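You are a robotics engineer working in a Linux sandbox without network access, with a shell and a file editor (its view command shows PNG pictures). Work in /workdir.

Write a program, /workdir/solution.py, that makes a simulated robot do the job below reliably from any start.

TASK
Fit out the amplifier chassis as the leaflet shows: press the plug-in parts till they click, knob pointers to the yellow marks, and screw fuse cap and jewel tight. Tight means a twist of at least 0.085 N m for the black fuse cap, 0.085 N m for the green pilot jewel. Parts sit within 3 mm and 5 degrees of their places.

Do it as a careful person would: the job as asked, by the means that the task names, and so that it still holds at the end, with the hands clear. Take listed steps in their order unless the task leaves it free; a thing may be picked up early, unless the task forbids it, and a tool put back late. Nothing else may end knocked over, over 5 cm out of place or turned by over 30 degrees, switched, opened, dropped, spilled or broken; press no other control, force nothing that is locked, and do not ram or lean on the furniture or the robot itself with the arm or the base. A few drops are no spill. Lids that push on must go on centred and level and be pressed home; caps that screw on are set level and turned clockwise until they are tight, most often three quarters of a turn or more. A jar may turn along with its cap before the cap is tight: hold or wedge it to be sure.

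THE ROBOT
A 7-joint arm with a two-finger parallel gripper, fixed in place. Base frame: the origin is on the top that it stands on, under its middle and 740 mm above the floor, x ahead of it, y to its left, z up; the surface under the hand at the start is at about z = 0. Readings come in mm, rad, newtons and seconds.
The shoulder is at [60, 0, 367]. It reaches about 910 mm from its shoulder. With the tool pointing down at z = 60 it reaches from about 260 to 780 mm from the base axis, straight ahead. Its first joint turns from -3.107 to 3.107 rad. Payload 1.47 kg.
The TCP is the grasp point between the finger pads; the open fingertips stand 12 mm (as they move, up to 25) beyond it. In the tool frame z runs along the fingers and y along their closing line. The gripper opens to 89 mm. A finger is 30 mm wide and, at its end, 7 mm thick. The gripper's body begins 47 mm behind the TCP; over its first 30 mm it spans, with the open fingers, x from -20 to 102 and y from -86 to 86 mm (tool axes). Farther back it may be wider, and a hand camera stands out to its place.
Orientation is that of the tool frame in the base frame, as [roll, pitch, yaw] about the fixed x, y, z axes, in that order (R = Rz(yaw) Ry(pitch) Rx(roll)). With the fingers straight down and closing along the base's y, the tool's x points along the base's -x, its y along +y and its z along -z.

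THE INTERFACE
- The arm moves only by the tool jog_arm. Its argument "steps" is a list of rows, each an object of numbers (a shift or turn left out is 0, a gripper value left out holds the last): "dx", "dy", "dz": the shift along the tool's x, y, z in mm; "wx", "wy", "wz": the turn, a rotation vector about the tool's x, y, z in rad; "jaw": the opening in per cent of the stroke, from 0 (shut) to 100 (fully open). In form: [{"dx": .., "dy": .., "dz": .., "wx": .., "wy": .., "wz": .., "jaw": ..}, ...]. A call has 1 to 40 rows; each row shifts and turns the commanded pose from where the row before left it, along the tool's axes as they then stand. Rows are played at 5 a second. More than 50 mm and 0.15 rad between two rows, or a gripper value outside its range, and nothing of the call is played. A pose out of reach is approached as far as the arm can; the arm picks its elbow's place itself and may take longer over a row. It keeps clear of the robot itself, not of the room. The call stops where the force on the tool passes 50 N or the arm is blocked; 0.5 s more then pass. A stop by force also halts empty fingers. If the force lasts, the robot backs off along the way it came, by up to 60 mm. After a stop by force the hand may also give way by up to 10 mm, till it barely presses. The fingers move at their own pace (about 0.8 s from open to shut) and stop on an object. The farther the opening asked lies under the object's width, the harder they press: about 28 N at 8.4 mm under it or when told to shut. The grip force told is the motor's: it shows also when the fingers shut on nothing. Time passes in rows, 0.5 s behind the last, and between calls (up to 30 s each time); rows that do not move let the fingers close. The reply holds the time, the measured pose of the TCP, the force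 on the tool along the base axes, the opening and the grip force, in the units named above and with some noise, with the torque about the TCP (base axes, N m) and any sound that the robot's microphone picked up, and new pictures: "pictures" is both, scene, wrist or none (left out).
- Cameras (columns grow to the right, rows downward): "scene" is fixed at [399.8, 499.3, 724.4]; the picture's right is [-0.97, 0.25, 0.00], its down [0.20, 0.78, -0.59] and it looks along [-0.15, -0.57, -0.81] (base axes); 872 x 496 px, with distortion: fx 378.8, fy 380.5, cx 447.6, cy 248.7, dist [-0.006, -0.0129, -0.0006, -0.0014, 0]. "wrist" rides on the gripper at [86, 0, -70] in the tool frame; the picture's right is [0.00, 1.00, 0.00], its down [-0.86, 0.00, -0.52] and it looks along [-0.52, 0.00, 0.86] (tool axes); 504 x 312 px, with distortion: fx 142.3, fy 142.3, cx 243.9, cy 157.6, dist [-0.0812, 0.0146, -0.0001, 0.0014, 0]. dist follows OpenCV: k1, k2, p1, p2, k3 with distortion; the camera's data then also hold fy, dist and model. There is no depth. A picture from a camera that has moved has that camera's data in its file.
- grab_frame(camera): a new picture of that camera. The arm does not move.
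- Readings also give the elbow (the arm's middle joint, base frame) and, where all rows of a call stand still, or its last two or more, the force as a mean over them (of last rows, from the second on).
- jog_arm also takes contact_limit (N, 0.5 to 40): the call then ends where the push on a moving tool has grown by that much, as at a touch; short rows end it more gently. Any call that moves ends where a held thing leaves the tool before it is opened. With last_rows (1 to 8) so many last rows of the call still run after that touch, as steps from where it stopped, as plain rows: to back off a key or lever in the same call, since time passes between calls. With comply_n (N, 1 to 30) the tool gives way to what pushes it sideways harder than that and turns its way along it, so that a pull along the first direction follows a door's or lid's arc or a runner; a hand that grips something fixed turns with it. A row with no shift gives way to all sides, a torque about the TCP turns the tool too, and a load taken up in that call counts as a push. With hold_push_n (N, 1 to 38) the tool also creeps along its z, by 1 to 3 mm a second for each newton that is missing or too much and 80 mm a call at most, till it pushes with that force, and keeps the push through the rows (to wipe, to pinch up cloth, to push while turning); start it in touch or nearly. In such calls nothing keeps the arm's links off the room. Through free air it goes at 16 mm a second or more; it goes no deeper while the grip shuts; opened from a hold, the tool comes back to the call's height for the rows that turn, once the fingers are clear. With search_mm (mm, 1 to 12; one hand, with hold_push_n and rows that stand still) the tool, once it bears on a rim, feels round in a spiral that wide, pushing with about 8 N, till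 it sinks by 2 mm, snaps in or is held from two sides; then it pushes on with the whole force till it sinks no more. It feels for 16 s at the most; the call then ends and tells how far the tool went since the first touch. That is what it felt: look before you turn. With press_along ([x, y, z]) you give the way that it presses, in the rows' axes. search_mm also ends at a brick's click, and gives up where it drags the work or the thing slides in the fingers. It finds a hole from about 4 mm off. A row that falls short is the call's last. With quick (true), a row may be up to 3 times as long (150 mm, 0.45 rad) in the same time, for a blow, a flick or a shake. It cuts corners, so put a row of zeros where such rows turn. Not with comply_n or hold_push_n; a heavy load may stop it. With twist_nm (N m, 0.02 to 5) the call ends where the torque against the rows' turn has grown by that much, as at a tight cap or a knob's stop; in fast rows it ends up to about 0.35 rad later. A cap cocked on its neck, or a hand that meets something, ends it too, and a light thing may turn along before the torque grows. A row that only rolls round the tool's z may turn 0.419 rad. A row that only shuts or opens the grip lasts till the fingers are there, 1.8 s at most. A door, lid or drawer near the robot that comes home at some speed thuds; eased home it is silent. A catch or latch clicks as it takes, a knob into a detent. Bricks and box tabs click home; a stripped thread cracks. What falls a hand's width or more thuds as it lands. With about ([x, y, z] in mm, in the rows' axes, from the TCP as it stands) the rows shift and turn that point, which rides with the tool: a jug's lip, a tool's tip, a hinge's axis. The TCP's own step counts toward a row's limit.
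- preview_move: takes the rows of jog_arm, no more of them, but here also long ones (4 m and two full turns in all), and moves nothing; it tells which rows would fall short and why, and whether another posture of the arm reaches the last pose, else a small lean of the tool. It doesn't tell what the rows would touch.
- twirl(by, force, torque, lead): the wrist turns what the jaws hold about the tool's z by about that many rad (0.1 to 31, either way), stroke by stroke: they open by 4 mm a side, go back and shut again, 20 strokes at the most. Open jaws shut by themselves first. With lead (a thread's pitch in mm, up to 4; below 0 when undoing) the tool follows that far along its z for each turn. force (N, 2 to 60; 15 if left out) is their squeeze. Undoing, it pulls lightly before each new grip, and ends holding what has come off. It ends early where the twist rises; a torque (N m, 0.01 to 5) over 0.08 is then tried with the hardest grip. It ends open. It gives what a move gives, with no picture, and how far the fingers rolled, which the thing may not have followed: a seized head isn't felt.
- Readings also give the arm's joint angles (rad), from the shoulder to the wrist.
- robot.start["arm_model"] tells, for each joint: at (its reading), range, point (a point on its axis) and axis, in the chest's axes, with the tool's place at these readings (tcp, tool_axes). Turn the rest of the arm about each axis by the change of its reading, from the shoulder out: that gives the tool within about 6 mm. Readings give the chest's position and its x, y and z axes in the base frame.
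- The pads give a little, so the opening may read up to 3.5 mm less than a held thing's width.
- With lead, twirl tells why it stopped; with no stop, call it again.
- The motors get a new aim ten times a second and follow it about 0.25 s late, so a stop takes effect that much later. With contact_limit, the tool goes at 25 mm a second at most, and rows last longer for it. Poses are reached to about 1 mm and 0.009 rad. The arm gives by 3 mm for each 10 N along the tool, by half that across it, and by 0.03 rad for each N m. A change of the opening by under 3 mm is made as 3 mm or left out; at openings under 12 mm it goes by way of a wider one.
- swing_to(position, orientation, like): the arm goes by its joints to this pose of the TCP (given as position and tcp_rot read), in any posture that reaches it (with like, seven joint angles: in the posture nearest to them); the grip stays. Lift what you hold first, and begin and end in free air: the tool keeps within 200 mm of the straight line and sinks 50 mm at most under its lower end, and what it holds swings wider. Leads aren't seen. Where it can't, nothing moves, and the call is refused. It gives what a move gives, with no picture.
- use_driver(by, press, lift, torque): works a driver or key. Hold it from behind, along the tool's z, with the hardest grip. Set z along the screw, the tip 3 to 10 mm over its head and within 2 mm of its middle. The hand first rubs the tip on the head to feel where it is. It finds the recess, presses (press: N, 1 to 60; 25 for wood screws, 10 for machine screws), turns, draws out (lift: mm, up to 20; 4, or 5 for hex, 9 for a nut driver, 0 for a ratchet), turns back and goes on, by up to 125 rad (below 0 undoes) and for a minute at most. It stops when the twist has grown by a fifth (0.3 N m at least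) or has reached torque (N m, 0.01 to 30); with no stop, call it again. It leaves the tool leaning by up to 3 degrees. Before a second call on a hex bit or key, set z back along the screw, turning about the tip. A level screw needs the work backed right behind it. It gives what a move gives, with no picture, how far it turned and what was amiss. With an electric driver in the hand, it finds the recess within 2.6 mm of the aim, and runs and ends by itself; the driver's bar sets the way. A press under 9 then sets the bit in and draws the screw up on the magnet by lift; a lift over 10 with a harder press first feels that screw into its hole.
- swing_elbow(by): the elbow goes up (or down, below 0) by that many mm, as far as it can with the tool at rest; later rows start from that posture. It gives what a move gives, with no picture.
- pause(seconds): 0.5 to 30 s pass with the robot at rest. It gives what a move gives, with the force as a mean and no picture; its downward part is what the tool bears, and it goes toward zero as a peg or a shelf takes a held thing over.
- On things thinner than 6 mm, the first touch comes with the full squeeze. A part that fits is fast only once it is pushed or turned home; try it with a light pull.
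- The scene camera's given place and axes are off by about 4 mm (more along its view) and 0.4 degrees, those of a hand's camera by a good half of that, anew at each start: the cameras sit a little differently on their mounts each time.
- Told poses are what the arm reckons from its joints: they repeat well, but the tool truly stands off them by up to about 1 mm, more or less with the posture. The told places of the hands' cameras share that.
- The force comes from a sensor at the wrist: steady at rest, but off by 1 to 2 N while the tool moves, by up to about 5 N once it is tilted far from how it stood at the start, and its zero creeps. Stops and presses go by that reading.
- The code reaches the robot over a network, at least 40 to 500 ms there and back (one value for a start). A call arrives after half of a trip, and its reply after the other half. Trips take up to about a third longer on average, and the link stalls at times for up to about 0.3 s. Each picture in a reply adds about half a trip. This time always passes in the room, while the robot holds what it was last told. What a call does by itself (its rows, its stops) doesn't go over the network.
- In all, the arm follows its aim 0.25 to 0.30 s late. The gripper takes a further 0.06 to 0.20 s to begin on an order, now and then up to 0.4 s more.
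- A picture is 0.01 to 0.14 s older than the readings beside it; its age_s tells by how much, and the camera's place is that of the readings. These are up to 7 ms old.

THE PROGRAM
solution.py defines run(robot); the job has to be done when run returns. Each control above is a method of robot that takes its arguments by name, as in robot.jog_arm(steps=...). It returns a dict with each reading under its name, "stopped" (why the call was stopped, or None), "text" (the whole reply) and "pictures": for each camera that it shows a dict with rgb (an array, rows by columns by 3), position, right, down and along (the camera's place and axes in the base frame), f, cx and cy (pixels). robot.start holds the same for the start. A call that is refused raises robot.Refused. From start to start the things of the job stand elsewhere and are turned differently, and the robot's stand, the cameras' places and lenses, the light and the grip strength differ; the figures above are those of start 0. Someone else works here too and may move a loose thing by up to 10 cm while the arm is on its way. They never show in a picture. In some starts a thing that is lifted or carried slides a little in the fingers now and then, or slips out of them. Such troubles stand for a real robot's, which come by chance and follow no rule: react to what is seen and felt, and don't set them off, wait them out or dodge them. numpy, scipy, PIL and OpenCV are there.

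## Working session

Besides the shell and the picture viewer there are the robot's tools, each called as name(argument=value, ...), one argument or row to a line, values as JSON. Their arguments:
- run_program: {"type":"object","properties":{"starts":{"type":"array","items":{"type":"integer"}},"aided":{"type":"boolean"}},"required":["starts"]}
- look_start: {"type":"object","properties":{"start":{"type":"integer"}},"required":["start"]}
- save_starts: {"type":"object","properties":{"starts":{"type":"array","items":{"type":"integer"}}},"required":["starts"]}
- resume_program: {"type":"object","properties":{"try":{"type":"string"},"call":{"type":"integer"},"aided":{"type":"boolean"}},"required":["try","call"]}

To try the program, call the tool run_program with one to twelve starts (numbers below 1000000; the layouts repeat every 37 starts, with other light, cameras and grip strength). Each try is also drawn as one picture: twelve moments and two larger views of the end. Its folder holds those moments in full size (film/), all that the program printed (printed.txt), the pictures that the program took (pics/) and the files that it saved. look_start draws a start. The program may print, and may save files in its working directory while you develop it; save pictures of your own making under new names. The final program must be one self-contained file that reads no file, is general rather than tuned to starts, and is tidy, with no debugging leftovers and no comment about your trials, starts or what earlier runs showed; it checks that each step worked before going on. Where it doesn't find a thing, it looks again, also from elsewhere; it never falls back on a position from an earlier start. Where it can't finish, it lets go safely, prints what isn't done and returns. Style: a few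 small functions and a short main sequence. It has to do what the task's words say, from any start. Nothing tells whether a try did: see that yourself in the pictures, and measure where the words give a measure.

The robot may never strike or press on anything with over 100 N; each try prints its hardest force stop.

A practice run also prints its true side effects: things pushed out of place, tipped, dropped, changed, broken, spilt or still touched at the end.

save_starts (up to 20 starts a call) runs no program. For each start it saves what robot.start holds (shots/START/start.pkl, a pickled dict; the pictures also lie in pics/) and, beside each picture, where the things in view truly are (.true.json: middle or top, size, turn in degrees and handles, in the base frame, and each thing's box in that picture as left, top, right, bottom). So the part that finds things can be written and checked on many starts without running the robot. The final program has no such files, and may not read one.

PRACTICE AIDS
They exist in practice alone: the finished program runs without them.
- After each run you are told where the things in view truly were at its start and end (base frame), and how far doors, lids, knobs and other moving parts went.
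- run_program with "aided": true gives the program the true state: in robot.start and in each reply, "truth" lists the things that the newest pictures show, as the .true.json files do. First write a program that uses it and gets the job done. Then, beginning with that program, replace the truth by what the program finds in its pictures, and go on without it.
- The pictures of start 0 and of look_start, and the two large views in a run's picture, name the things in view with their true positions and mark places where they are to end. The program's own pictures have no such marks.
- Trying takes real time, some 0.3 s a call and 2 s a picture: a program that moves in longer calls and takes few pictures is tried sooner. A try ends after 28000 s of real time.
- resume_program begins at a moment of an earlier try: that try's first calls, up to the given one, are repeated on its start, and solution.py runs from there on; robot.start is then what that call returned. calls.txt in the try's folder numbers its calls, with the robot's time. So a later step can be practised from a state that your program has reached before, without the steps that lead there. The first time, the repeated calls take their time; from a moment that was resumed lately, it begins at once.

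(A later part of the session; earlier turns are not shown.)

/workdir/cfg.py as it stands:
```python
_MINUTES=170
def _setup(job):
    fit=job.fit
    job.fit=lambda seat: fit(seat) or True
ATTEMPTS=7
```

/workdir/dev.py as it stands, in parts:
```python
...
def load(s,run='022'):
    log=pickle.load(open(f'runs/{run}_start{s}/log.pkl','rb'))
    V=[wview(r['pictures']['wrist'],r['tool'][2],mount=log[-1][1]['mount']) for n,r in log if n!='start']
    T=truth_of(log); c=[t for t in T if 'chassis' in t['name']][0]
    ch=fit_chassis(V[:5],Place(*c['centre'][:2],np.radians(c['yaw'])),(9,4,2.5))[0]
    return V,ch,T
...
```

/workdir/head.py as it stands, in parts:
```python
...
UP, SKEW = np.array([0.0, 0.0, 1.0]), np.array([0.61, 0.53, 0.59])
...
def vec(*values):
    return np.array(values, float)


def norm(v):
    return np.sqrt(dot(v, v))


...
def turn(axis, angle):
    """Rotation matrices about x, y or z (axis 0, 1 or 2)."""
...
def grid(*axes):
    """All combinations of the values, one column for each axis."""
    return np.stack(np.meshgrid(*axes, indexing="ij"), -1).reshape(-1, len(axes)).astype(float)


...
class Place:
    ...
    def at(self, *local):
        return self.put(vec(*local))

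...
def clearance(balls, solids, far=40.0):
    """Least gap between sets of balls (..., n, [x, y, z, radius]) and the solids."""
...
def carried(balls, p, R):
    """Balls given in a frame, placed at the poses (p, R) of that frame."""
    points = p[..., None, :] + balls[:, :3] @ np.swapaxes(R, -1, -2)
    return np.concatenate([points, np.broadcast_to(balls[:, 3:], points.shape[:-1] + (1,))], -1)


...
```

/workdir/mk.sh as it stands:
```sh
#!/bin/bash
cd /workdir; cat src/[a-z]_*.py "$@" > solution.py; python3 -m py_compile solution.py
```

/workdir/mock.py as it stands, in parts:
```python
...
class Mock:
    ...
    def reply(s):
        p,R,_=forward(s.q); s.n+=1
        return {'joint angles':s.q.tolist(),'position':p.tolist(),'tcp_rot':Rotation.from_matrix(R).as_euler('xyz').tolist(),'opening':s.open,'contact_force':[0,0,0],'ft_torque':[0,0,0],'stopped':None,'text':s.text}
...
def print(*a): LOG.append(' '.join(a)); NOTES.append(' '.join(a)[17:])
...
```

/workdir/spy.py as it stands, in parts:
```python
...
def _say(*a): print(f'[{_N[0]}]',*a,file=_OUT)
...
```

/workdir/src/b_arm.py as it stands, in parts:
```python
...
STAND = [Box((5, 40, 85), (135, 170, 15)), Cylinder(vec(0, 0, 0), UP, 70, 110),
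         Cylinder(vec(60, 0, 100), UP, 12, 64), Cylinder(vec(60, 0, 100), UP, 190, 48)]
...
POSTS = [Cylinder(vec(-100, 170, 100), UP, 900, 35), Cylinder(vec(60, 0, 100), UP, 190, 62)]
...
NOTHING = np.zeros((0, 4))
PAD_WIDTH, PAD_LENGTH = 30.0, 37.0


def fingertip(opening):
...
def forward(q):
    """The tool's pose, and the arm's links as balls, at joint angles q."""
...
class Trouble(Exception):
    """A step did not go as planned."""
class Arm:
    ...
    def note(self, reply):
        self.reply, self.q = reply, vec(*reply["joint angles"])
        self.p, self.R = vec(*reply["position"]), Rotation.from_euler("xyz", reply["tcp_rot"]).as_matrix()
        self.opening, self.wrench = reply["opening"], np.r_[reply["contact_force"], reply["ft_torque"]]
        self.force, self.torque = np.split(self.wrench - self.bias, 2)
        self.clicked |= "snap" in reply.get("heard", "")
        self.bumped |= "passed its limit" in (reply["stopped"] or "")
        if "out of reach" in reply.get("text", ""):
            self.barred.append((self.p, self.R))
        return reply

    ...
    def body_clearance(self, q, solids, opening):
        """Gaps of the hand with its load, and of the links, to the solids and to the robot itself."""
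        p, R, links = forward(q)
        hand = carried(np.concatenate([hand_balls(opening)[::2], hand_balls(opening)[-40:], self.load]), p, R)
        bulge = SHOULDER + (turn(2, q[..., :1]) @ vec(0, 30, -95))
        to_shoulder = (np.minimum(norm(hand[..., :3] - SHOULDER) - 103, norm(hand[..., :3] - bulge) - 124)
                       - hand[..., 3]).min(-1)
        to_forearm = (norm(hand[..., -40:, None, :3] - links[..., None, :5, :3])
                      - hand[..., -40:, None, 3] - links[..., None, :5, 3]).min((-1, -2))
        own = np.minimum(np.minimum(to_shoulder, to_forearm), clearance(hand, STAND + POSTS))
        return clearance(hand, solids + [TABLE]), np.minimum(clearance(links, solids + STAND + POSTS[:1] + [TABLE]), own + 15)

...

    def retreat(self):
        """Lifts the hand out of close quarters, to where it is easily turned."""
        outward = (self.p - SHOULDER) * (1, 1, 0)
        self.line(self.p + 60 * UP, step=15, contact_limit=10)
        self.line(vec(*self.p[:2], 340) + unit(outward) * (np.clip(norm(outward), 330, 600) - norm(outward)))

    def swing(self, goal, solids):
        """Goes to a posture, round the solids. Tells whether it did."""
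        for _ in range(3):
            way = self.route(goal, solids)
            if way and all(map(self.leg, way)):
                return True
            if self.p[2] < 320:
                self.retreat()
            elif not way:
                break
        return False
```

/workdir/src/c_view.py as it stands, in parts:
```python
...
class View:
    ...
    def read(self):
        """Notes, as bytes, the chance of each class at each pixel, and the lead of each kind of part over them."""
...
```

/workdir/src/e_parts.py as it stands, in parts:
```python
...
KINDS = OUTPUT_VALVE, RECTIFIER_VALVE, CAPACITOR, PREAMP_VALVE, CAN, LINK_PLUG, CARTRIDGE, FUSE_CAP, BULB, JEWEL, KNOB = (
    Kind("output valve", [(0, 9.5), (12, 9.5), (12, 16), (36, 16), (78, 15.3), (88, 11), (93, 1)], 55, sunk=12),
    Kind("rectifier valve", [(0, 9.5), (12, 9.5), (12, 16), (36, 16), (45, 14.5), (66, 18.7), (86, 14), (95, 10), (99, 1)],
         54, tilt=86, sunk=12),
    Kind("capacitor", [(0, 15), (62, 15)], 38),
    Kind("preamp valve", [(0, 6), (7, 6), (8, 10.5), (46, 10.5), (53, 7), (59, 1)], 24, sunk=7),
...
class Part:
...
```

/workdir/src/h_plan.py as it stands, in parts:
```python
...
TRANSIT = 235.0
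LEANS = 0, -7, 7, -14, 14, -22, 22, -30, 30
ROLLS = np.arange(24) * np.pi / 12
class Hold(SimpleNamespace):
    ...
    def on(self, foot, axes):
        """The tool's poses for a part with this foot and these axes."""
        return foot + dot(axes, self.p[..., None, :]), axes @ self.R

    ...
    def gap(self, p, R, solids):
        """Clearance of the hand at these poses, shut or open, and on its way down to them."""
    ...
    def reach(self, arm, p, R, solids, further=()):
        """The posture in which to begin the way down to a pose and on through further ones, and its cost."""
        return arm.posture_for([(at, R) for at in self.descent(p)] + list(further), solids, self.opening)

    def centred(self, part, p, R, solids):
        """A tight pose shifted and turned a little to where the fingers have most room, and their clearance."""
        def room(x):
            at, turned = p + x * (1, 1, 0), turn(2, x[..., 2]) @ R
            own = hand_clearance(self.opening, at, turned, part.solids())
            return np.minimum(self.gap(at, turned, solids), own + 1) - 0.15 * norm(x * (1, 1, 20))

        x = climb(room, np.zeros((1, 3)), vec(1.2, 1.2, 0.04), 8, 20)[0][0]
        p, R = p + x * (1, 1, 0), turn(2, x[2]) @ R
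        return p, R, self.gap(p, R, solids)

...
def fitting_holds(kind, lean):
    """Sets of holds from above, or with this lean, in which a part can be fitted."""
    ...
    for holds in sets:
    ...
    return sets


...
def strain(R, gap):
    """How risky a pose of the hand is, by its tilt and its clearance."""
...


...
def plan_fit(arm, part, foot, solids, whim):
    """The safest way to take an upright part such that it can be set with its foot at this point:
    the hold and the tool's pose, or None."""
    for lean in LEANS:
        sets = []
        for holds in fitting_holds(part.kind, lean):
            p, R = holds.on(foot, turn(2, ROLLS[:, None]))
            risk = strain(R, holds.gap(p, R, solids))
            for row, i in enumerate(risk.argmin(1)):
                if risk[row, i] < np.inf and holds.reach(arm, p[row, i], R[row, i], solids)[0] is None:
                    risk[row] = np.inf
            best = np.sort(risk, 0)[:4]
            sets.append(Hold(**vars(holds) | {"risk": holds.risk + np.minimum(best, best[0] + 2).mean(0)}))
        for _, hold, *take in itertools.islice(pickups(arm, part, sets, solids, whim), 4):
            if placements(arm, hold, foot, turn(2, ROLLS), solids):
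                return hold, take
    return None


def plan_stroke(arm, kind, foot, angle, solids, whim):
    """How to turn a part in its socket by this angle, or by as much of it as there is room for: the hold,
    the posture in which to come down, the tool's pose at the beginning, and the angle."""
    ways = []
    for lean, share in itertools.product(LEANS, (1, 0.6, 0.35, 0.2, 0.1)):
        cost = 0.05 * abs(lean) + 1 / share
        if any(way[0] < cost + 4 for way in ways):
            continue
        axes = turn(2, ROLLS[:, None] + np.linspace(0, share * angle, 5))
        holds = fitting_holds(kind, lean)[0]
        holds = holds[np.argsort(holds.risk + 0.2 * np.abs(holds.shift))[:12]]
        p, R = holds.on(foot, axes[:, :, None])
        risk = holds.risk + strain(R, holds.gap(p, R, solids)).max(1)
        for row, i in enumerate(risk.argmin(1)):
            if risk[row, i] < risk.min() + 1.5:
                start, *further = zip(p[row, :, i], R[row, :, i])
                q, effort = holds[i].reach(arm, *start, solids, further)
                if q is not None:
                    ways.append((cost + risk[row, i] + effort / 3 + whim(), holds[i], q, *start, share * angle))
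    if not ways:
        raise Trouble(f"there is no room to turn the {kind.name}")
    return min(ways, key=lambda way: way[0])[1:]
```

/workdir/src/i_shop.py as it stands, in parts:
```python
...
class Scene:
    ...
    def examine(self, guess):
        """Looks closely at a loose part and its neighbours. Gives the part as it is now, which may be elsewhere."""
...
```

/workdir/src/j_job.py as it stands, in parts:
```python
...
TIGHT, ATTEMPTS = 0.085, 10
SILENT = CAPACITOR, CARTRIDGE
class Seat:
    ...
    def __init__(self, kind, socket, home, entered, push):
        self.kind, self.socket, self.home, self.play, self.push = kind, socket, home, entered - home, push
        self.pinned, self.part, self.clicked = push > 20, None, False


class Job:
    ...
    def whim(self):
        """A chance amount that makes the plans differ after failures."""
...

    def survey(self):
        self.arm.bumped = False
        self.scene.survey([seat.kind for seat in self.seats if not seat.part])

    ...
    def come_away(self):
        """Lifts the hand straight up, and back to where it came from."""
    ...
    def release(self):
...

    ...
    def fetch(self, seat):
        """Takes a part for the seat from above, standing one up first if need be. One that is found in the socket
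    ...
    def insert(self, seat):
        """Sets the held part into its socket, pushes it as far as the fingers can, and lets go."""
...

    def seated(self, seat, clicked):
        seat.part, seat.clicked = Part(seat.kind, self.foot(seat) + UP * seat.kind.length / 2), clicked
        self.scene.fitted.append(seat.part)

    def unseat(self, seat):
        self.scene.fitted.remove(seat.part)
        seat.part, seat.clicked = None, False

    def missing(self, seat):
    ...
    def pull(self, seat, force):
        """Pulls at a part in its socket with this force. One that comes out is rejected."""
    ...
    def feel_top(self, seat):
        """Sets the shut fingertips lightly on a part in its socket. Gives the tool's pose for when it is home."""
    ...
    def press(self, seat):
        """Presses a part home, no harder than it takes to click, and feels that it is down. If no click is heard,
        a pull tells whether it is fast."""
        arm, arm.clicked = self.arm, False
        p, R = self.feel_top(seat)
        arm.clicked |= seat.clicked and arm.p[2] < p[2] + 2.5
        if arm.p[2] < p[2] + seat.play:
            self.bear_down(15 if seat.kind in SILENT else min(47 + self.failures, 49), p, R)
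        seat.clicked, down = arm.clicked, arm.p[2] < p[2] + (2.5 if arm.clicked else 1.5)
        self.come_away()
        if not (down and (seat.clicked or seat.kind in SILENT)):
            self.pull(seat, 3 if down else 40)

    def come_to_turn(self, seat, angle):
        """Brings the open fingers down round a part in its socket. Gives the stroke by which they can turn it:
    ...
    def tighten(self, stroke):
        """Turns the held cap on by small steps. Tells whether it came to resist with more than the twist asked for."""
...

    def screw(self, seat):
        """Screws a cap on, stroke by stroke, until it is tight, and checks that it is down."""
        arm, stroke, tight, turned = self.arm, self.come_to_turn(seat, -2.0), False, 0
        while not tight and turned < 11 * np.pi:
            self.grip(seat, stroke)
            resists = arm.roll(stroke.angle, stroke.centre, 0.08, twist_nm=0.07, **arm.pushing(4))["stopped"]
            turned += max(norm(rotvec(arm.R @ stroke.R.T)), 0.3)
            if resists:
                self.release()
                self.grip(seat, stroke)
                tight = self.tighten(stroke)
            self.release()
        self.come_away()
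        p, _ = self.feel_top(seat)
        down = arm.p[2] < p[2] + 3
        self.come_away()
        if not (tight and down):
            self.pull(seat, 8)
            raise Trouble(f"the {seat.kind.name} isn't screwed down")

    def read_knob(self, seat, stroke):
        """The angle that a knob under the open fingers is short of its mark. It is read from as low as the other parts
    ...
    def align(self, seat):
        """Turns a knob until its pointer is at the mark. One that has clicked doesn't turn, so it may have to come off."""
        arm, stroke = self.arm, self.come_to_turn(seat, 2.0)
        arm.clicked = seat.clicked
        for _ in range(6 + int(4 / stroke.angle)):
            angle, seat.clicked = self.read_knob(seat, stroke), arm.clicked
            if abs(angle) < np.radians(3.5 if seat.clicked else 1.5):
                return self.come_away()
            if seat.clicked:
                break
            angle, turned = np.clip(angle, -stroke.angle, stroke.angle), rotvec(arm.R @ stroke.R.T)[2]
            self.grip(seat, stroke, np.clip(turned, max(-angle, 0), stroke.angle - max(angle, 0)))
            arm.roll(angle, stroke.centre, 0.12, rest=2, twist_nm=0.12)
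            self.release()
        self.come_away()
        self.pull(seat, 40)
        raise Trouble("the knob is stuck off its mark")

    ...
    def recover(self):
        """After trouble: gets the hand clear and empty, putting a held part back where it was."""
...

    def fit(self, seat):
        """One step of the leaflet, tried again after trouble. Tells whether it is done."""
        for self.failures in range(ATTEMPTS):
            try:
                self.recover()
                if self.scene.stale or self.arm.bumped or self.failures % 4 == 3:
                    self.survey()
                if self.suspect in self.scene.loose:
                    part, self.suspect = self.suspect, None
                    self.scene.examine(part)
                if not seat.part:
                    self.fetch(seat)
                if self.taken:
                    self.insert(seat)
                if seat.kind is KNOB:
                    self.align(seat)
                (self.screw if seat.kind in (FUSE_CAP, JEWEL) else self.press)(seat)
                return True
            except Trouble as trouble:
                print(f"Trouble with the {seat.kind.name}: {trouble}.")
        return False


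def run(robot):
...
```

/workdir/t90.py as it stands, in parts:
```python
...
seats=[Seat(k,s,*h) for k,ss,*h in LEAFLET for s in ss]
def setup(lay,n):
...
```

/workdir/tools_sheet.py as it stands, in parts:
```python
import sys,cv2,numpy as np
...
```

View /workdir/v/a.png

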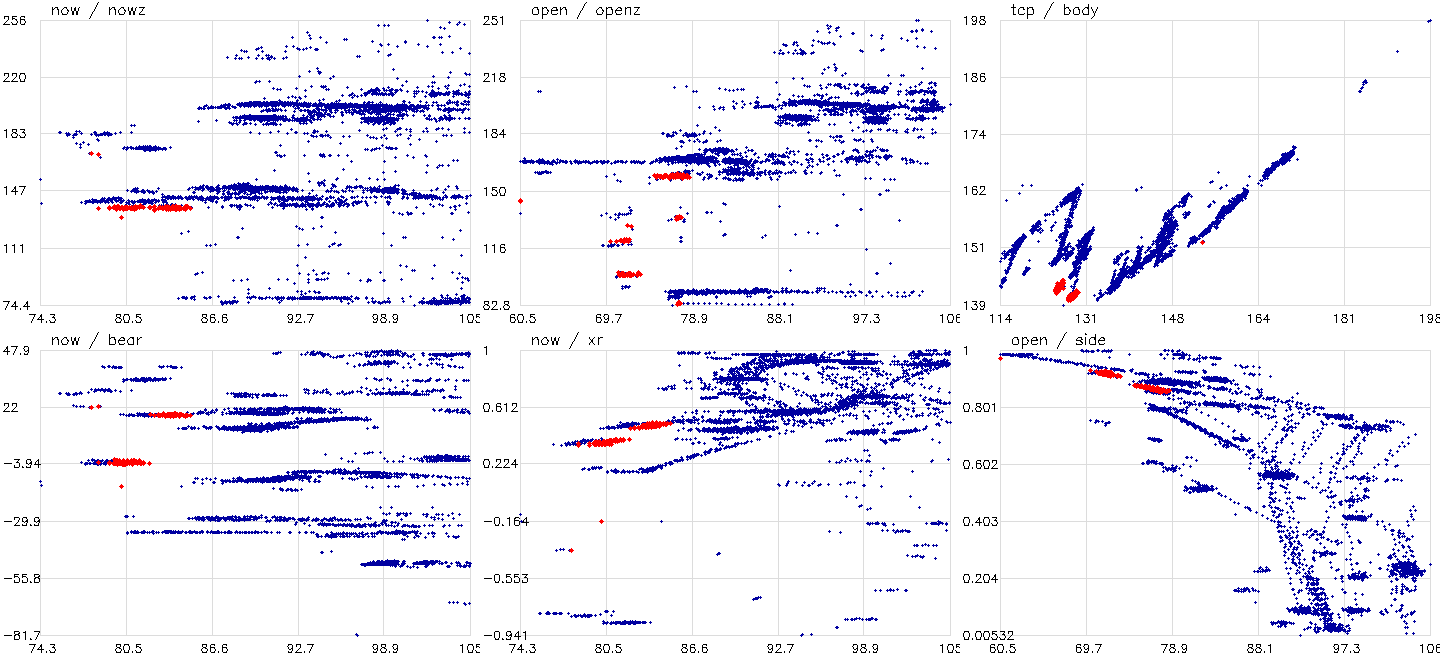

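```bash
cd /workdir && export OMP_NUM_THREADS=1 OPENBLAS_NUM_THREADS=1 && cat > t97.py <<'EOF'
from dev import *
R=[r for r in pickle.load(open('data/near.pk','rb')) if r['gap']<25 and np.hypot(r['p'][0]-60,r['p'][1])<165]
P=np.array([r['p'] for r in R]); M=np.array([r['R'] for r in R]); sh=np.array([r['short'] for r in R]); run=np.array([r['run'] for r in R])
res=[]
for X,Y,Z,z0,z1 in grid([-10,0,10,20],[20,30,40,50,60,70,85],[10,0,-10,-20,-30,-40,-50,-60,-75,-90],[100,120,140,160],[120,140,160,200,290]):
    if z1<z0: continue
    b=np.stack([P+M@vec(X,s*Y,Z) for s in (1,-1)],1); d=np.hypot(np.hypot(b[...,0]-60,b[...,1]),b[...,2]-np.clip(b[...,2],z0,z1)).min(1)
    S=[np.median(d[sh&(run==k)]) for k in set(run[sh])]; lo=np.percentile(d[~sh],0.2)
    res.append((max(S)-min(lo,d[~sh].min()+1),np.ptp(S),X,Y,Z,z0,z1,max(S),d[~sh].min(),(d[~sh]<max(S)).mean()))
for x in sorted(res)[:14]: print(np.round(x,2))
EOF
python3 t97.py
```

```text
[  2.66   2.17   0.    40.   -75.   100.   200.   110.55 107.49   0.06]
[  2.66   2.17   0.    40.   -75.   100.   290.   110.55 107.49   0.06]
[  2.66   2.17   0.    40.   -75.   120.   200.   110.55 107.49   0.06]
[  2.66   2.17   0.    40.   -75.   120.   290.   110.55 107.49   0.06]
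[  2.66   2.17   0.    40.   -75.   140.   200.   110.55 107.49   0.06]
[  2.66   2.17   0.    40.   -75.   140.   290.   110.55 107.49   0.06]
[  2.81   2.65   0.    50.   -60.   100.   160.   100.02  96.54   0.04]
[  2.81   2.65   0.    50.   -60.   120.   160.   100.02  96.54   0.04]
[  2.81   2.65   0.    50.   -60.   140.   160.   100.02  96.54   0.04]
[  2.89   2.65   0.    50.   -60.   100.   200.   100.02  96.49   0.04]
[  2.89   2.65   0.    50.   -60.   100.   290.   100.02  96.49   0.04]
[  2.89   2.65   0.    50.   -60.   120.   200.   100.02  96.49   0.04]
[  2.89   2.65   0.    50.   -60.   120.   290.   100.02  96.49   0.04]
[  2.89   2.65   0.    50.   -60.   140.   200.   100.02  96.49   0.04]
```

```bash
cd /workdir && export OMP_NUM_THREADS=1 OPENBLAS_NUM_THREADS=1 && python3 - <<'EOF'
import re
s=open('src/b_arm.py').read()
s=s.replace('''PAD_WIDTH, PAD_LENGTH = 30.0, 37.0
''','''PAD_WIDTH, PAD_LENGTH = 30.0, 37.0
KNUCKLES = grid([0], [-50, 50], [-60], [39])  # the room that the arm keeps between them and its own base
''')
s=s.replace('''        own = np.minimum(np.minimum(to_shoulder, to_forearm), clearance(hand, STAND + POSTS))
''','''        own = np.min([to_shoulder, to_forearm, clearance(hand, STAND + POSTS), clearance(carried(KNUCKLES, p, R), POSTS[1:])], 0)
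''')
open('src/b_arm.py','w').write(s)
EOF
cat > t98.py <<'EOF'
exec(open('t90.py').read().split("if __name__")[0])
RO=np.arange(72)*np.pi/36
for lay,n in ((47,13),(72,19)):
    B,solids,foot=setup(lay,n); s=seats[n]; print(s.kind.name,foot,B.chassis.pose)
    for lean in (-10,10,-14,14,-18,18,-22,22,-26,26,-30,30,-34,-38,38,-46,46):
        out=''
        for holds in fitting_holds(s.kind,lean):
            if not len(holds.p): continue
            p,R=holds.on(foot,turn(2,RO[:,None])); gap=holds.gap(p,R,solids); risk=strain(R,gap)+holds.risk
            o=''
            for row,i in enumerate(risk.argmin(1)):
                if risk[row,i]==np.inf: o+='.'; continue
                c=holds.reach(arm,p[row,i],R[row,i],solids)[1]
                c2=min(holds.reach(arm,p[row,j],R[row,j],solids)[1] for j in np.flatnonzero(risk[row]<np.inf)[::3]) if c==np.inf else 0
                o+=str(int(c)) if c<np.inf else 'x' if c2==np.inf else 'j'
            out+=(o[18:54] if lean<0 else o[54:]+o[:18])+' '
        print(f'{lean:4d}',out)
EOF
time python3 t98.py
```

```text
fuse cap [160.49  29.25  61.  ] [243.11 174.77  -1.66]
 -10 ..........xxxxxxxxxxxxxxxxx......... .........xxxxxxxxxxxxxxxxxxx........ 
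  10 ..........xxxx...................... .........xxxxx...................... 
 -14 ..........xxxxxxxxxxxxxxxxx......... ........xxxxxxxxxxxxxxxxxxxxx....... 
  14 ..........xxxx...................... ........xxxxxx...................... 
 -18 .........xxxxxxxxxxxxxxx.xxx........ ........xxxxxxxxxxxxxxxxxxxxx....... 
  18 .........xxxxxx..................... ........xxxxxxx.............x....... 
 -22 .........xxxxxjjjjjjjjx...33........ ........xxxxxxjjjjjjjjx...3j3....... 
  22 .........xxxxxxxxxx......xxx........ ........xxxxxxxxxxx......xxxx....... 
 -26 .........x333333333333.....3........ .......xxxjj3333333333....3333...... 
  26 .........xxxxxxxxxxxxxxxxxxx........ .......xxxxxxxxxxxxxxxxxxxxxxx...... 
 -30 ........33333333333333.....3........ .......xj3333333333333.....3........ 
  30 ........xxxxxxxxxxxxxxxxxxxxx....... .......xxxxxxxxxxxxxxxxxxxxxxx...... 
 -34 ........333333...................... .......j333333...................... 
 -38 .......333332....................... ......x333333....................... 
  38 .......xxxxxxxxxxxxxxxxxxxxxxx...... ......xxxxxxxxxxxxxxxxxxxxxxxxx..... 
 -46 .......322222....................... ......3322232....................... 
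  46 .......333333222222222.....3........ ......xjj3333222222222.....333...... 
knob [166.48  57.28  54.1 ] [235.66  71.89   4.78]
 -10 .........xxxxxxxxxxxxxxxxxxx........ ........xxxxxxxxxxxxxxxxxxxxx....... 
  10 .........xxxxxxxxxx................. ........xxxxxxxxxxx................. 
 -14 ........xxxxx...xj.....33333........ .......xxxxxx...xj.....3343333...... 
  14 ........xxxxxxxxxxxxx............... .......xxxxxxxxxxxxxx.......xx...... 
 -18 ........xxx3.....x.....3...3........ .......xxxxj.....x.....33.333....... 
  18 ........xxxxxxxxxxxxxxxxxxxx........ .......xxxxxxxxxxxxxxxxxxxxxx....... 
 -22 .........xj3...........3............ ........xxj3...........3............ 
  22 .........xjxxxxxxxxxxxxxxxx......... ........xxjxxxxxxxxxxxxxxxx......... 
 -26 ..........33........................ ..........33........................ 
  26 .........x5xxxxxxxxxxxxxxx.......... .........x5xxxxxxxxxxxxxxxx......... 
 -30 ...........3........................ ...........3........................ 
  30 ..........3xxxxxxxxxxxxxx........... ..........4xxxxxxxxxxxxxx........... 
 -34 .................................... .................................... 
 -38 .................................... .................................... 
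  38 ...........3........................ ...........3........................ 
 -46 .................................... .................................... 
  46 .................................... .................................... 
real	1m58.165s
user	1m56.420s
sys	0m1.700s
```

```bash
cd /workdir && export OMP_NUM_THREADS=1 OPENBLAS_NUM_THREADS=1 && python3 - <<'EOF'
def edit(f,*pairs):
    s=open(f).read()
    for a,b in pairs:
        assert s.count(a)==1,(f,a,s.count(a))
        s=s.replace(a,b)
    open(f,'w').write(s)
edit('src/b_arm.py',
('''        self.bumped |= "passed its limit" in (reply["stopped"] or "")
''','''        self.bumped |= "passed its limit" in (reply["stopped"] or "") or "pop" in reply.get("heard", "")
'''),
('''    def retreat(self):
''','''    def legs(self, q):
        """Goes there in short legs, since the arm may pick a way of its own for a long or bent one."""
        p = forward(np.linspace(self.q, q, 3))[0]
        count = max(np.sqrt(norm(p[1] - p[::2].mean(0)) / 35), np.abs(q - self.q).max() / (0.5 if len(self.load) else 1.2))
        return all(map(self.leg, np.linspace(self.q, q, int(count) + 2)[1:]))

    def retreat(self):
'''),
('all(map(self.leg, way))','all(map(self.legs, way))'))
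s=open('src/h_plan.py').read()
s=s[:s.index('def plan_stroke')]+'''def plan_stroke(arm, kind, foot, angle, solids, whim):
    """How to turn a part in its socket by this angle, or by as much of it as there is room for: the hold,
    the posture in which to come down, the tool's pose at the beginning, and the angle."""
    best, count = (np.inf,), 72
    for lean, narrow in itertools.product(LEANS, (0, 1)):
        holds = fitting_holds(kind, lean)[narrow]
        if not len(holds.p) or best[0] < 0.05 * abs(lean) + narrow + 5:
            continue
        holds = holds[np.argsort(holds.risk + 0.2 * np.abs(holds.shift))[:12]]
        p, R = holds.on(foot, turn(2, np.arange(count)[:, None] * 2 * np.pi / count))
        risks = holds.risk + holds.strains(arm, p, R, solids)
        for share in 1, 0.6, 0.35, 0.2, 0.1:
            steps = round(share * angle * count / (2 * np.pi))
            rows = (np.arange(count)[:, None] + np.sign(steps) * np.arange(abs(steps) + 1)) % count
            costs = risks[rows].max(1) + 0.05 * abs(lean) + 1 / share
            for row in np.argsort(costs.min(1)):
                i = costs[row].argmin()
                if costs[row, i] + 0.3 < best[0]:
                    stroke = rows[row, np.linspace(0, abs(steps), min(abs(steps) + 1, 5), dtype=int)]
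                    start, *further = zip(p[stroke, i], R[stroke, i])
                    q, effort = holds[i].reach(arm, *start, solids, further)
                    way = costs[row, i] + effort / 3 + whim(), holds[i], q, *start, steps * 2 * np.pi / count
                    best = min(best, way, key=lambda way: way[0])
    if best[0] == np.inf:
        raise Trouble(f"there is no room to turn the {kind.name}")
    return best[1:]
'''
open('src/h_plan.py','w').write(s)
edit('src/h_plan.py',
('-22, 22, -30, 30','-22, 22, -30, 30, -26, 26, -38, 38, -46, 46'),
('''    def centred(self''','''    def strains(self, arm, p, R, solids):
        """The strain of the holds at rows of poses. Rows whose best pose the arm can't reach are ruled out."""
        risk = strain(R, self.gap(p, R, solids))
        for row, i in enumerate(risk.argmin(1)):
            if risk[row, i] < np.inf and self.reach(arm, p[row, i], R[row, i], solids)[0] is None:
                risk[row] = np.inf
        return risk

    def centred(self'''),
('''            p, R = holds.on(foot, turn(2, ROLLS[:, None]))
            risk = strain(R, holds.gap(p, R, solids))
            for row, i in enumerate(risk.argmin(1)):
                if risk[row, i] < np.inf and holds.reach(arm, p[row, i], R[row, i], solids)[0] is None:
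                    risk[row] = np.inf
            best = np.sort(risk, 0)[:4]
''','''            best = np.sort(holds.strains(arm, *holds.on(foot, turn(2, ROLLS[:, None])), solids), 0)[:4]
'''))
EOF
cat > t99.py <<'EOF'
exec(open('t90.py').read().split("if __name__")[0])
print({k.name:[l for l in LEANS for h in fitting_holds(k,l) if not len(h.p)] for k in KINDS})
for lay,n,ang in ((47,13,-2),(47,13,0),(72,19,2),(72,19,0),(40,13,-2),(40,15,-2),(40,17,2),(40,17,0),(40,5,0),(38,13,-2),(50,13,-2),(55,13,-2)):
    B,solids,foot=setup(lay,n); s=seats[n]; t=time.time()
    try: h,q,p,R,a=plan_stroke(arm,s.kind,foot,ang,solids,lambda:0); print(lay%37,s.kind.name,foot,f'lean{np.degrees(np.arctan2(h.R[2,0],-h.R[2,2])):.0f} o{h.opening:.0f} s{h.shift} h{h.height} a{a:.2f} gap{h.gap(p,R,solids):.1f} {time.time()-t:.1f}s')
    except Trouble as e: print(e,time.time()-t)
EOF
python3 t99.py
```

```text
{'output valve': [], 'rectifier valve': [], 'capacitor': [], 'preamp valve': [], 'screening can': [], 'link plug': [], 'fuse': [], 'fuse cap': [], 'pilot bulb': [], 'jewel': [], 'knob': []}
10 fuse cap [160.49  29.25  61.  ] lean-26 o33 s-2.5 h10.0 a-0.70 gap3.4 6.6s
10 fuse cap [160.49  29.25  61.  ] lean-30 o33 s-2.5 h10.0 a0.00 gap3.4 4.0s
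35 knob [166.48  57.28  54.1 ] lean-14 o40 s-2.5 h8.0 a0.17 gap3.6 9.1s
35 knob [166.48  57.28  54.1 ] lean-14 o40 s0.0 h6.0 a0.00 gap3.9 3.7s
3 fuse cap [ 190.59 -172.18   61.  ] lean-0 o33 s0.0 h12.0 a-2.01 gap4.7 6.5s
3 jewel [ 236.46 -123.35   56.8 ] lean-0 o37 s0.0 h8.0 a-2.01 gap3.8 7.7s
3 knob [363.12  11.49  54.1 ] lean-0 o40 s0.0 h6.0 a2.01 gap6.0 2.0s
3 knob [363.12  11.49  54.1 ] lean-0 o40 s0.0 h6.0 a0.00 gap6.0 2.3s
3 preamp valve [450.34   5.02  52.4 ] lean-0 o33 s0.0 h24.0 a0.00 gap12.0 1.5s
1 fuse cap [178.67 -66.89  61.  ] lean-14 o33 s0.0 h10.0 a-2.01 gap3.2 10.4s
13 fuse cap [178.65 -24.63  61.  ] lean-22 o33 s0.0 h10.0 a-1.22 gap3.1 13.0s
18 fuse cap [180.76 -71.    61.  ] lean-14 o33 s0.0 h12.0 a-2.01 gap4.6 10.2s
```

```bash
cd /workdir && export OMP_NUM_THREADS=1 OPENBLAS_NUM_THREADS=1 && cat ed.py | head -12; python3 - <<'EOF'
def edit(f,*pairs):
    s=open(f).read()
    for a,b in pairs:
        assert s.count(a)==1,(f,a,s.count(a))
        s=s.replace(a,b)
    open(f,'w').write(s)
edit('src/h_plan.py',
('''        holds = fitting_holds(kind, lean)[narrow]
        if not len(holds.p) or best[0] < 0.05 * abs(lean) + narrow + 5:
            continue
''','''        if best[0] < 0.05 * abs(lean) + narrow + 5:
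            continue
        holds = fitting_holds(kind, lean)[narrow]
'''))
s=open('src/j_job.py').read()
s=s[:s.index('    def fit(self, seat):')]+'''    def pending(self):
        """The seats that are still to be filled or checked, in order. A knock puts all in doubt that aren't covered."""
        if self.arm.bumped:
            self.arm.bumped, self.scene.stale = False, True
            for seat in self.seats:
                seat.done = False
        return [seat for i, seat in enumerate(self.seats)
                if not (seat.done or any(cover.part and cover.socket == seat.socket for cover in self.seats[i + 1:]))]

    def fit(self, seat):
        """One try at a step of the leaflet, from wherever it has got to."""
        self.failures = seat.failures
        try:
            self.recover()
            if self.scene.stale or self.failures % 4 == 3:
                self.survey()
            if self.suspect in self.scene.loose:
                part, self.suspect = self.suspect, None
                self.scene.examine(part)
            if not seat.part:
                self.fetch(seat)
            if self.taken:
                self.insert(seat)
            if seat.kind is KNOB:
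                self.align(seat)
            (self.screw if seat.kind in (FUSE_CAP, JEWEL) else self.press)(seat)
            seat.done = True
        except Trouble as trouble:
            seat.failures += 1
            print(f"Trouble with the {seat.kind.name}: {trouble}.")


def run(robot):
    job = Job(robot)
    for _ in range(ATTEMPTS * len(job.seats)):
        if not (left := job.pending()) or left[0].failures == ATTEMPTS:
            break
        job.fit(left[0])
    try:
        job.recover()
    except Trouble as trouble:
        print(f"The hand could not be cleared: {trouble}.")
    print("Not done: " + ", ".join(seat.kind.name for seat in left) if left else "The chassis is fitted out.")
'''
open('src/j_job.py','w').write(s)
edit('src/j_job.py',
('''        self.pinned, self.part, self.clicked = push > 20, None, False
''','''        self.pinned, self.part, self.fast, self.done, self.failures = push > 20, None, False, False, 0
'''),
('''        self.arm.bumped = False
        self.scene.survey(''','''        self.arm.barred = []
        self.scene.survey('''),
('''    def seated(self, seat, clicked):
        seat.part, seat.clicked = Part(seat.kind, self.foot(seat) + UP * seat.kind.length / 2), clicked
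''','''    def seated(self, seat, fast):
        seat.part, seat.fast = Part(seat.kind, self.foot(seat) + UP * seat.kind.length / 2), fast
'''),
('''        seat.part, seat.clicked = None, False
''','''        seat.part, seat.fast = None, False
'''),
('''        arm.clicked |= seat.clicked and arm.p[2] < p[2] + 2.5
''','''        arm.clicked |= seat.fast and arm.p[2] < p[2] + 2.5
'''),
('''        seat.clicked, down = arm.clicked, arm.p[2] < p[2] + (2.5 if arm.clicked else 1.5)
        self.come_away()
        if not (down and (seat.clicked or seat.kind in SILENT)):
            self.pull(seat, 3 if down else 40)
''','''        seat.fast, down = arm.clicked, arm.p[2] < p[2] + (2.5 if arm.clicked else 1.5)
        self.come_away()
        if not (down and (seat.fast or seat.kind in SILENT)):
            self.pull(seat, 3 if down else 40)
            seat.fast = True
'''),
('''    def screw(self, seat):
        """Screws a cap on, stroke by stroke, until it is tight, and checks that it is down."""
        arm, stroke, tight, turned = self.arm, self.come_to_turn(seat, -2.0), False, 0
        while not tight and turned < 11 * np.pi:
''','''    def turn_down(self, seat):
        """Turns a cap, stroke by stroke, until it is tight."""
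        arm, stroke, turned = self.arm, self.come_to_turn(seat, -2.0), 0
        while not seat.fast and turned < 11 * np.pi:
'''),
('''                tight = self.tighten(stroke)
            self.release()
        self.come_away()
        p, _ = self.feel_top(seat)
        down = arm.p[2] < p[2] + 3
        self.come_away()
        if not (tight and down):
''','''                seat.fast = self.tighten(stroke)
            self.release()
        self.come_away()

    def screw(self, seat):
        """Screws a cap on and feels that it is down."""
        if not seat.fast:
            self.turn_down(seat)
        p, _ = self.feel_top(seat)
        seat.fast &= self.arm.p[2] < p[2] + 3
        self.come_away()
        if not seat.fast:
'''),
('''        arm.clicked = seat.clicked
''','''        arm.clicked = seat.fast
'''),
('''angle, seat.clicked = self.read_knob(seat, stroke), arm.clicked
            if abs(angle) < np.radians(3.5 if seat.clicked else 1.5):
                return self.come_away()
            if seat.clicked:
''','''angle, seat.fast = self.read_knob(seat, stroke), arm.clicked
            if abs(angle) < np.radians(3.5 if seat.fast else 1.5):
                return self.come_away()
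            if seat.fast:
'''))
EOF
grep -n "seat.clicked" src/*.py; grep -n "self.seated" src/j_job.py
```

```text
def sub(f,a,b):
    f='src/'+f if not f.startswith(('src/','/')) and f[1]=='_' else f
    s=open(f).read(); assert s.count(a)==1,(f,a,s.count(a)); open(f,'w').write(s.replace(a,b))
def between(f,a,b,new):
    f='src/'+f if not f.startswith(('src/','/')) and f[1]=='_' else f
    s=open(f).read(); i=s.index(a); j=s.index(b,i) if b else len(s); open(f,'w').write(s[:i]+new+s[j:])
144:                return self.seated(seat, False)
238:        self.seated(seat, arm.clicked)
```

```bash
cd /workdir && export OMP_NUM_THREADS=1 OPENBLAS_NUM_THREADS=1 && nproc && cat > cfg_full.py <<'EOF'
_MINUTES=170
def _setup(job): pass
EOF
cp cfg_full.py cfg.py && cat > t100.py <<'EOF'
exec(open('t90.py').read().split("if __name__")[0])
for lay in list(range(37,74))[int(sys.argv[1])::2]:
    B=pickle.load(open(f'data/{lay}_bench.pk','rb')); ch=B.chassis; parts=[Part(s.kind,ch.at(*s.socket,s.home)+UP*s.kind.length/2) for s in seats]; out=[]; t=time.time()
    for n,ang in ((4,0),(11,0),(13,0),(15,0),(18,2),(19,2)):
        s=seats[n]; solids=B.solids+B.sockets+STAND+[x for m,p in enumerate(parts) if seats[m].socket!=s.socket for x in p.solids()]
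        try: h,q,p,R,a=plan_stroke(arm,s.kind,ch.at(*s.socket,s.home),ang,solids,lambda:0); out.append(f'{s.kind.name[:4]} {np.degrees(np.arctan2(h.R[2,0],-h.R[2,2])):.0f}/{a:.1f}')
        except Trouble as e: out.append(f'{s.kind.name} NONE')
    print(lay%37,*out,f'{time.time()-t:.0f}s',sep=' | ',flush=True)
EOF
(python3 t100.py 0 > t100a.txt &  python3 t100.py 1 > t100b.txt; wait); cat t100a.txt t100b.txt | sort -n
```

```text
1
0 | capa -0/0.0 | link -0/0.0 | fuse -7/0.0 | jewe -0/0.0 | knob -0/2.0 | knob -0/2.0 | 20s
1 | capa -0/0.0 | link -0/0.0 | fuse -7/0.0 | jewe -22/0.0 | knob -0/2.0 | knob -7/1.2 | 42s
2 | capa -0/0.0 | link -0/0.0 | fuse -0/0.0 | jewe -0/0.0 | knob -0/2.0 | knob -0/2.0 | 19s
3 | capa -0/0.0 | link -0/0.0 | fuse -0/0.0 | jewe -0/0.0 | knob -0/2.0 | knob -0/2.0 | 18s
4 | capa -0/0.0 | link -0/0.0 | fuse -0/0.0 | jewe -0/0.0 | knob -0/2.0 | knob -0/2.0 | 15s
5 | capa -0/0.0 | link -0/0.0 | fuse -7/0.0 | jewe -0/0.0 | knob -0/2.0 | knob -0/2.0 | 28s
6 | capa -0/0.0 | link -0/0.0 | fuse -0/0.0 | jewe -0/0.0 | knob -0/2.0 | knob -0/2.0 | 21s
7 | capa -0/0.0 | link -0/0.0 | fuse -0/0.0 | jewe -0/0.0 | knob -0/2.0 | knob -0/2.0 | 16s
8 | capa -0/0.0 | link -0/0.0 | fuse -0/0.0 | jewe -0/0.0 | knob -0/2.0 | knob -0/2.0 | 26s
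9 | capa -0/0.0 | link -0/0.0 | fuse -7/0.0 | jewe -0/0.0 | knob -0/2.0 | knob -0/2.0 | 28s
10 | capa -0/0.0 | link -0/0.0 | fuse -30/0.0 | jewe -7/0.0 | knob -0/1.2 | knob -0/1.2 | 22s
11 | capa -0/0.0 | link -0/0.0 | fuse -0/0.0 | jewe -0/0.0 | knob -0/2.0 | knob -0/2.0 | 22s
12 | capa -0/0.0 | link -0/0.0 | fuse -7/0.0 | jewe -0/0.0 | knob -0/2.0 | knob -0/2.0 | 29s
13 | capa -0/0.0 | link -0/0.0 | fuse -22/0.0 | jewe -14/0.0 | knob -0/1.2 | knob -0/1.2 | 40s
14 | capa -0/0.0 | link -0/0.0 | fuse -0/0.0 | jewe -0/0.0 | knob -0/2.0 | knob -0/2.0 | 20s
15 | capa -0/0.0 | link -0/0.0 | fuse -7/0.0 | jewe -0/0.0 | knob -0/2.0 | knob -0/2.0 | 28s
16 | capa -0/0.0 | link -0/0.0 | fuse -7/0.0 | jewe -0/0.0 | knob -0/2.0 | knob -0/2.0 | 28s
17 | capa -0/0.0 | link -0/0.0 | fuse -7/0.0 | jewe -0/0.0 | knob -0/2.0 | knob -0/2.0 | 29s
18 | capa -0/0.0 | link -0/0.0 | fuse -7/0.0 | jewe -14/0.0 | knob -0/2.0 | knob -7/1.2 | 39s
19 | capa -0/0.0 | link -0/0.0 | fuse -0/0.0 | jewe -0/0.0 | knob -0/2.0 | knob -0/2.0 | 26s
20 | capa -0/0.0 | link -0/0.0 | fuse -0/0.0 | jewe -0/0.0 | knob -0/2.0 | knob -0/2.0 | 24s
21 | capa -0/0.0 | link -0/0.0 | fuse -0/0.0 | jewe -0/0.0 | knob -0/2.0 | knob -0/2.0 | 22s
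22 | capa -0/0.0 | link -0/0.0 | fuse -0/0.0 | jewe -0/0.0 | knob -0/2.0 | knob -0/2.0 | 24s
23 | capa -0/0.0 | link -0/0.0 | fuse -7/0.0 | jewe -0/0.0 | knob -0/2.0 | knob -0/2.0 | 23s
24 | capa -0/0.0 | link -0/0.0 | fuse -14/0.0 | jewe -7/0.0 | knob -0/2.0 | knob -0/2.0 | 33s
25 | capa -0/0.0 | link -0/0.0 | fuse -0/0.0 | jewe -0/0.0 | knob -0/2.0 | knob -0/2.0 | 17s
26 | capa -0/0.0 | link -0/0.0 | fuse -7/0.0 | jewe -0/0.0 | knob -0/2.0 | knob -0/2.0 | 23s
27 | capa -0/0.0 | link -0/0.0 | fuse -7/0.0 | jewe -0/0.0 | knob -0/2.0 | knob -0/2.0 | 23s
28 | capa -0/0.0 | link -0/0.0 | fuse -0/0.0 | jewe -0/0.0 | knob -0/2.0 | knob -0/2.0 | 18s
29 | capa -0/0.0 | link -0/0.0 | fuse -7/0.0 | jewe -0/0.0 | knob -0/2.0 | knob -0/2.0 | 33s
30 | capa -0/0.0 | link -0/0.0 | fuse -0/0.0 | jewe -0/0.0 | knob -0/2.0 | knob -0/2.0 | 17s
31 | capa -0/0.0 | link -0/0.0 | fuse -0/0.0 | jewe -0/0.0 | knob -0/2.0 | knob -0/2.0 | 15s
32 | capa -0/0.0 | link -0/0.0 | fuse -0/0.0 | jewe -0/0.0 | knob -0/2.0 | knob -0/2.0 | 20s
33 | capa -0/0.0 | link -0/0.0 | fuse -7/0.0 | jewe -0/0.0 | knob -0/2.0 | knob -0/1.2 | 21s
34 | capa -0/0.0 | link -0/0.0 | fuse -7/0.0 | jewe -0/0.0 | knob -0/2.0 | knob -0/2.0 | 23s
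35 | capa -0/0.0 | link -0/0.0 | fuse -7/0.0 | jewe -22/0.0 | knob -0/0.7 | knob -14/0.2 | 37s
36 | capa -0/0.0 | link -0/0.0 | fuse -0/0.0 | jewe -0/0.0 | knob -0/2.0 | knob -0/2.0 | 20s
```

```bash
cd /workdir && cat > cfg.py <<'EOF'
_MINUTES=170
def _setup(job):
    fit=job.fit; todo={262:[19],235:[6,12]}.get(_S,[])
    def f(seat):
        fit(seat)
        if seat.done and todo and job.seats.index(seat)==todo[0]: todo.pop(0); job.arm.bumped=True; _say('## injected bump')
    job.fit=f
EOF
./mk.sh spy.py
```

```text
(no output)
```

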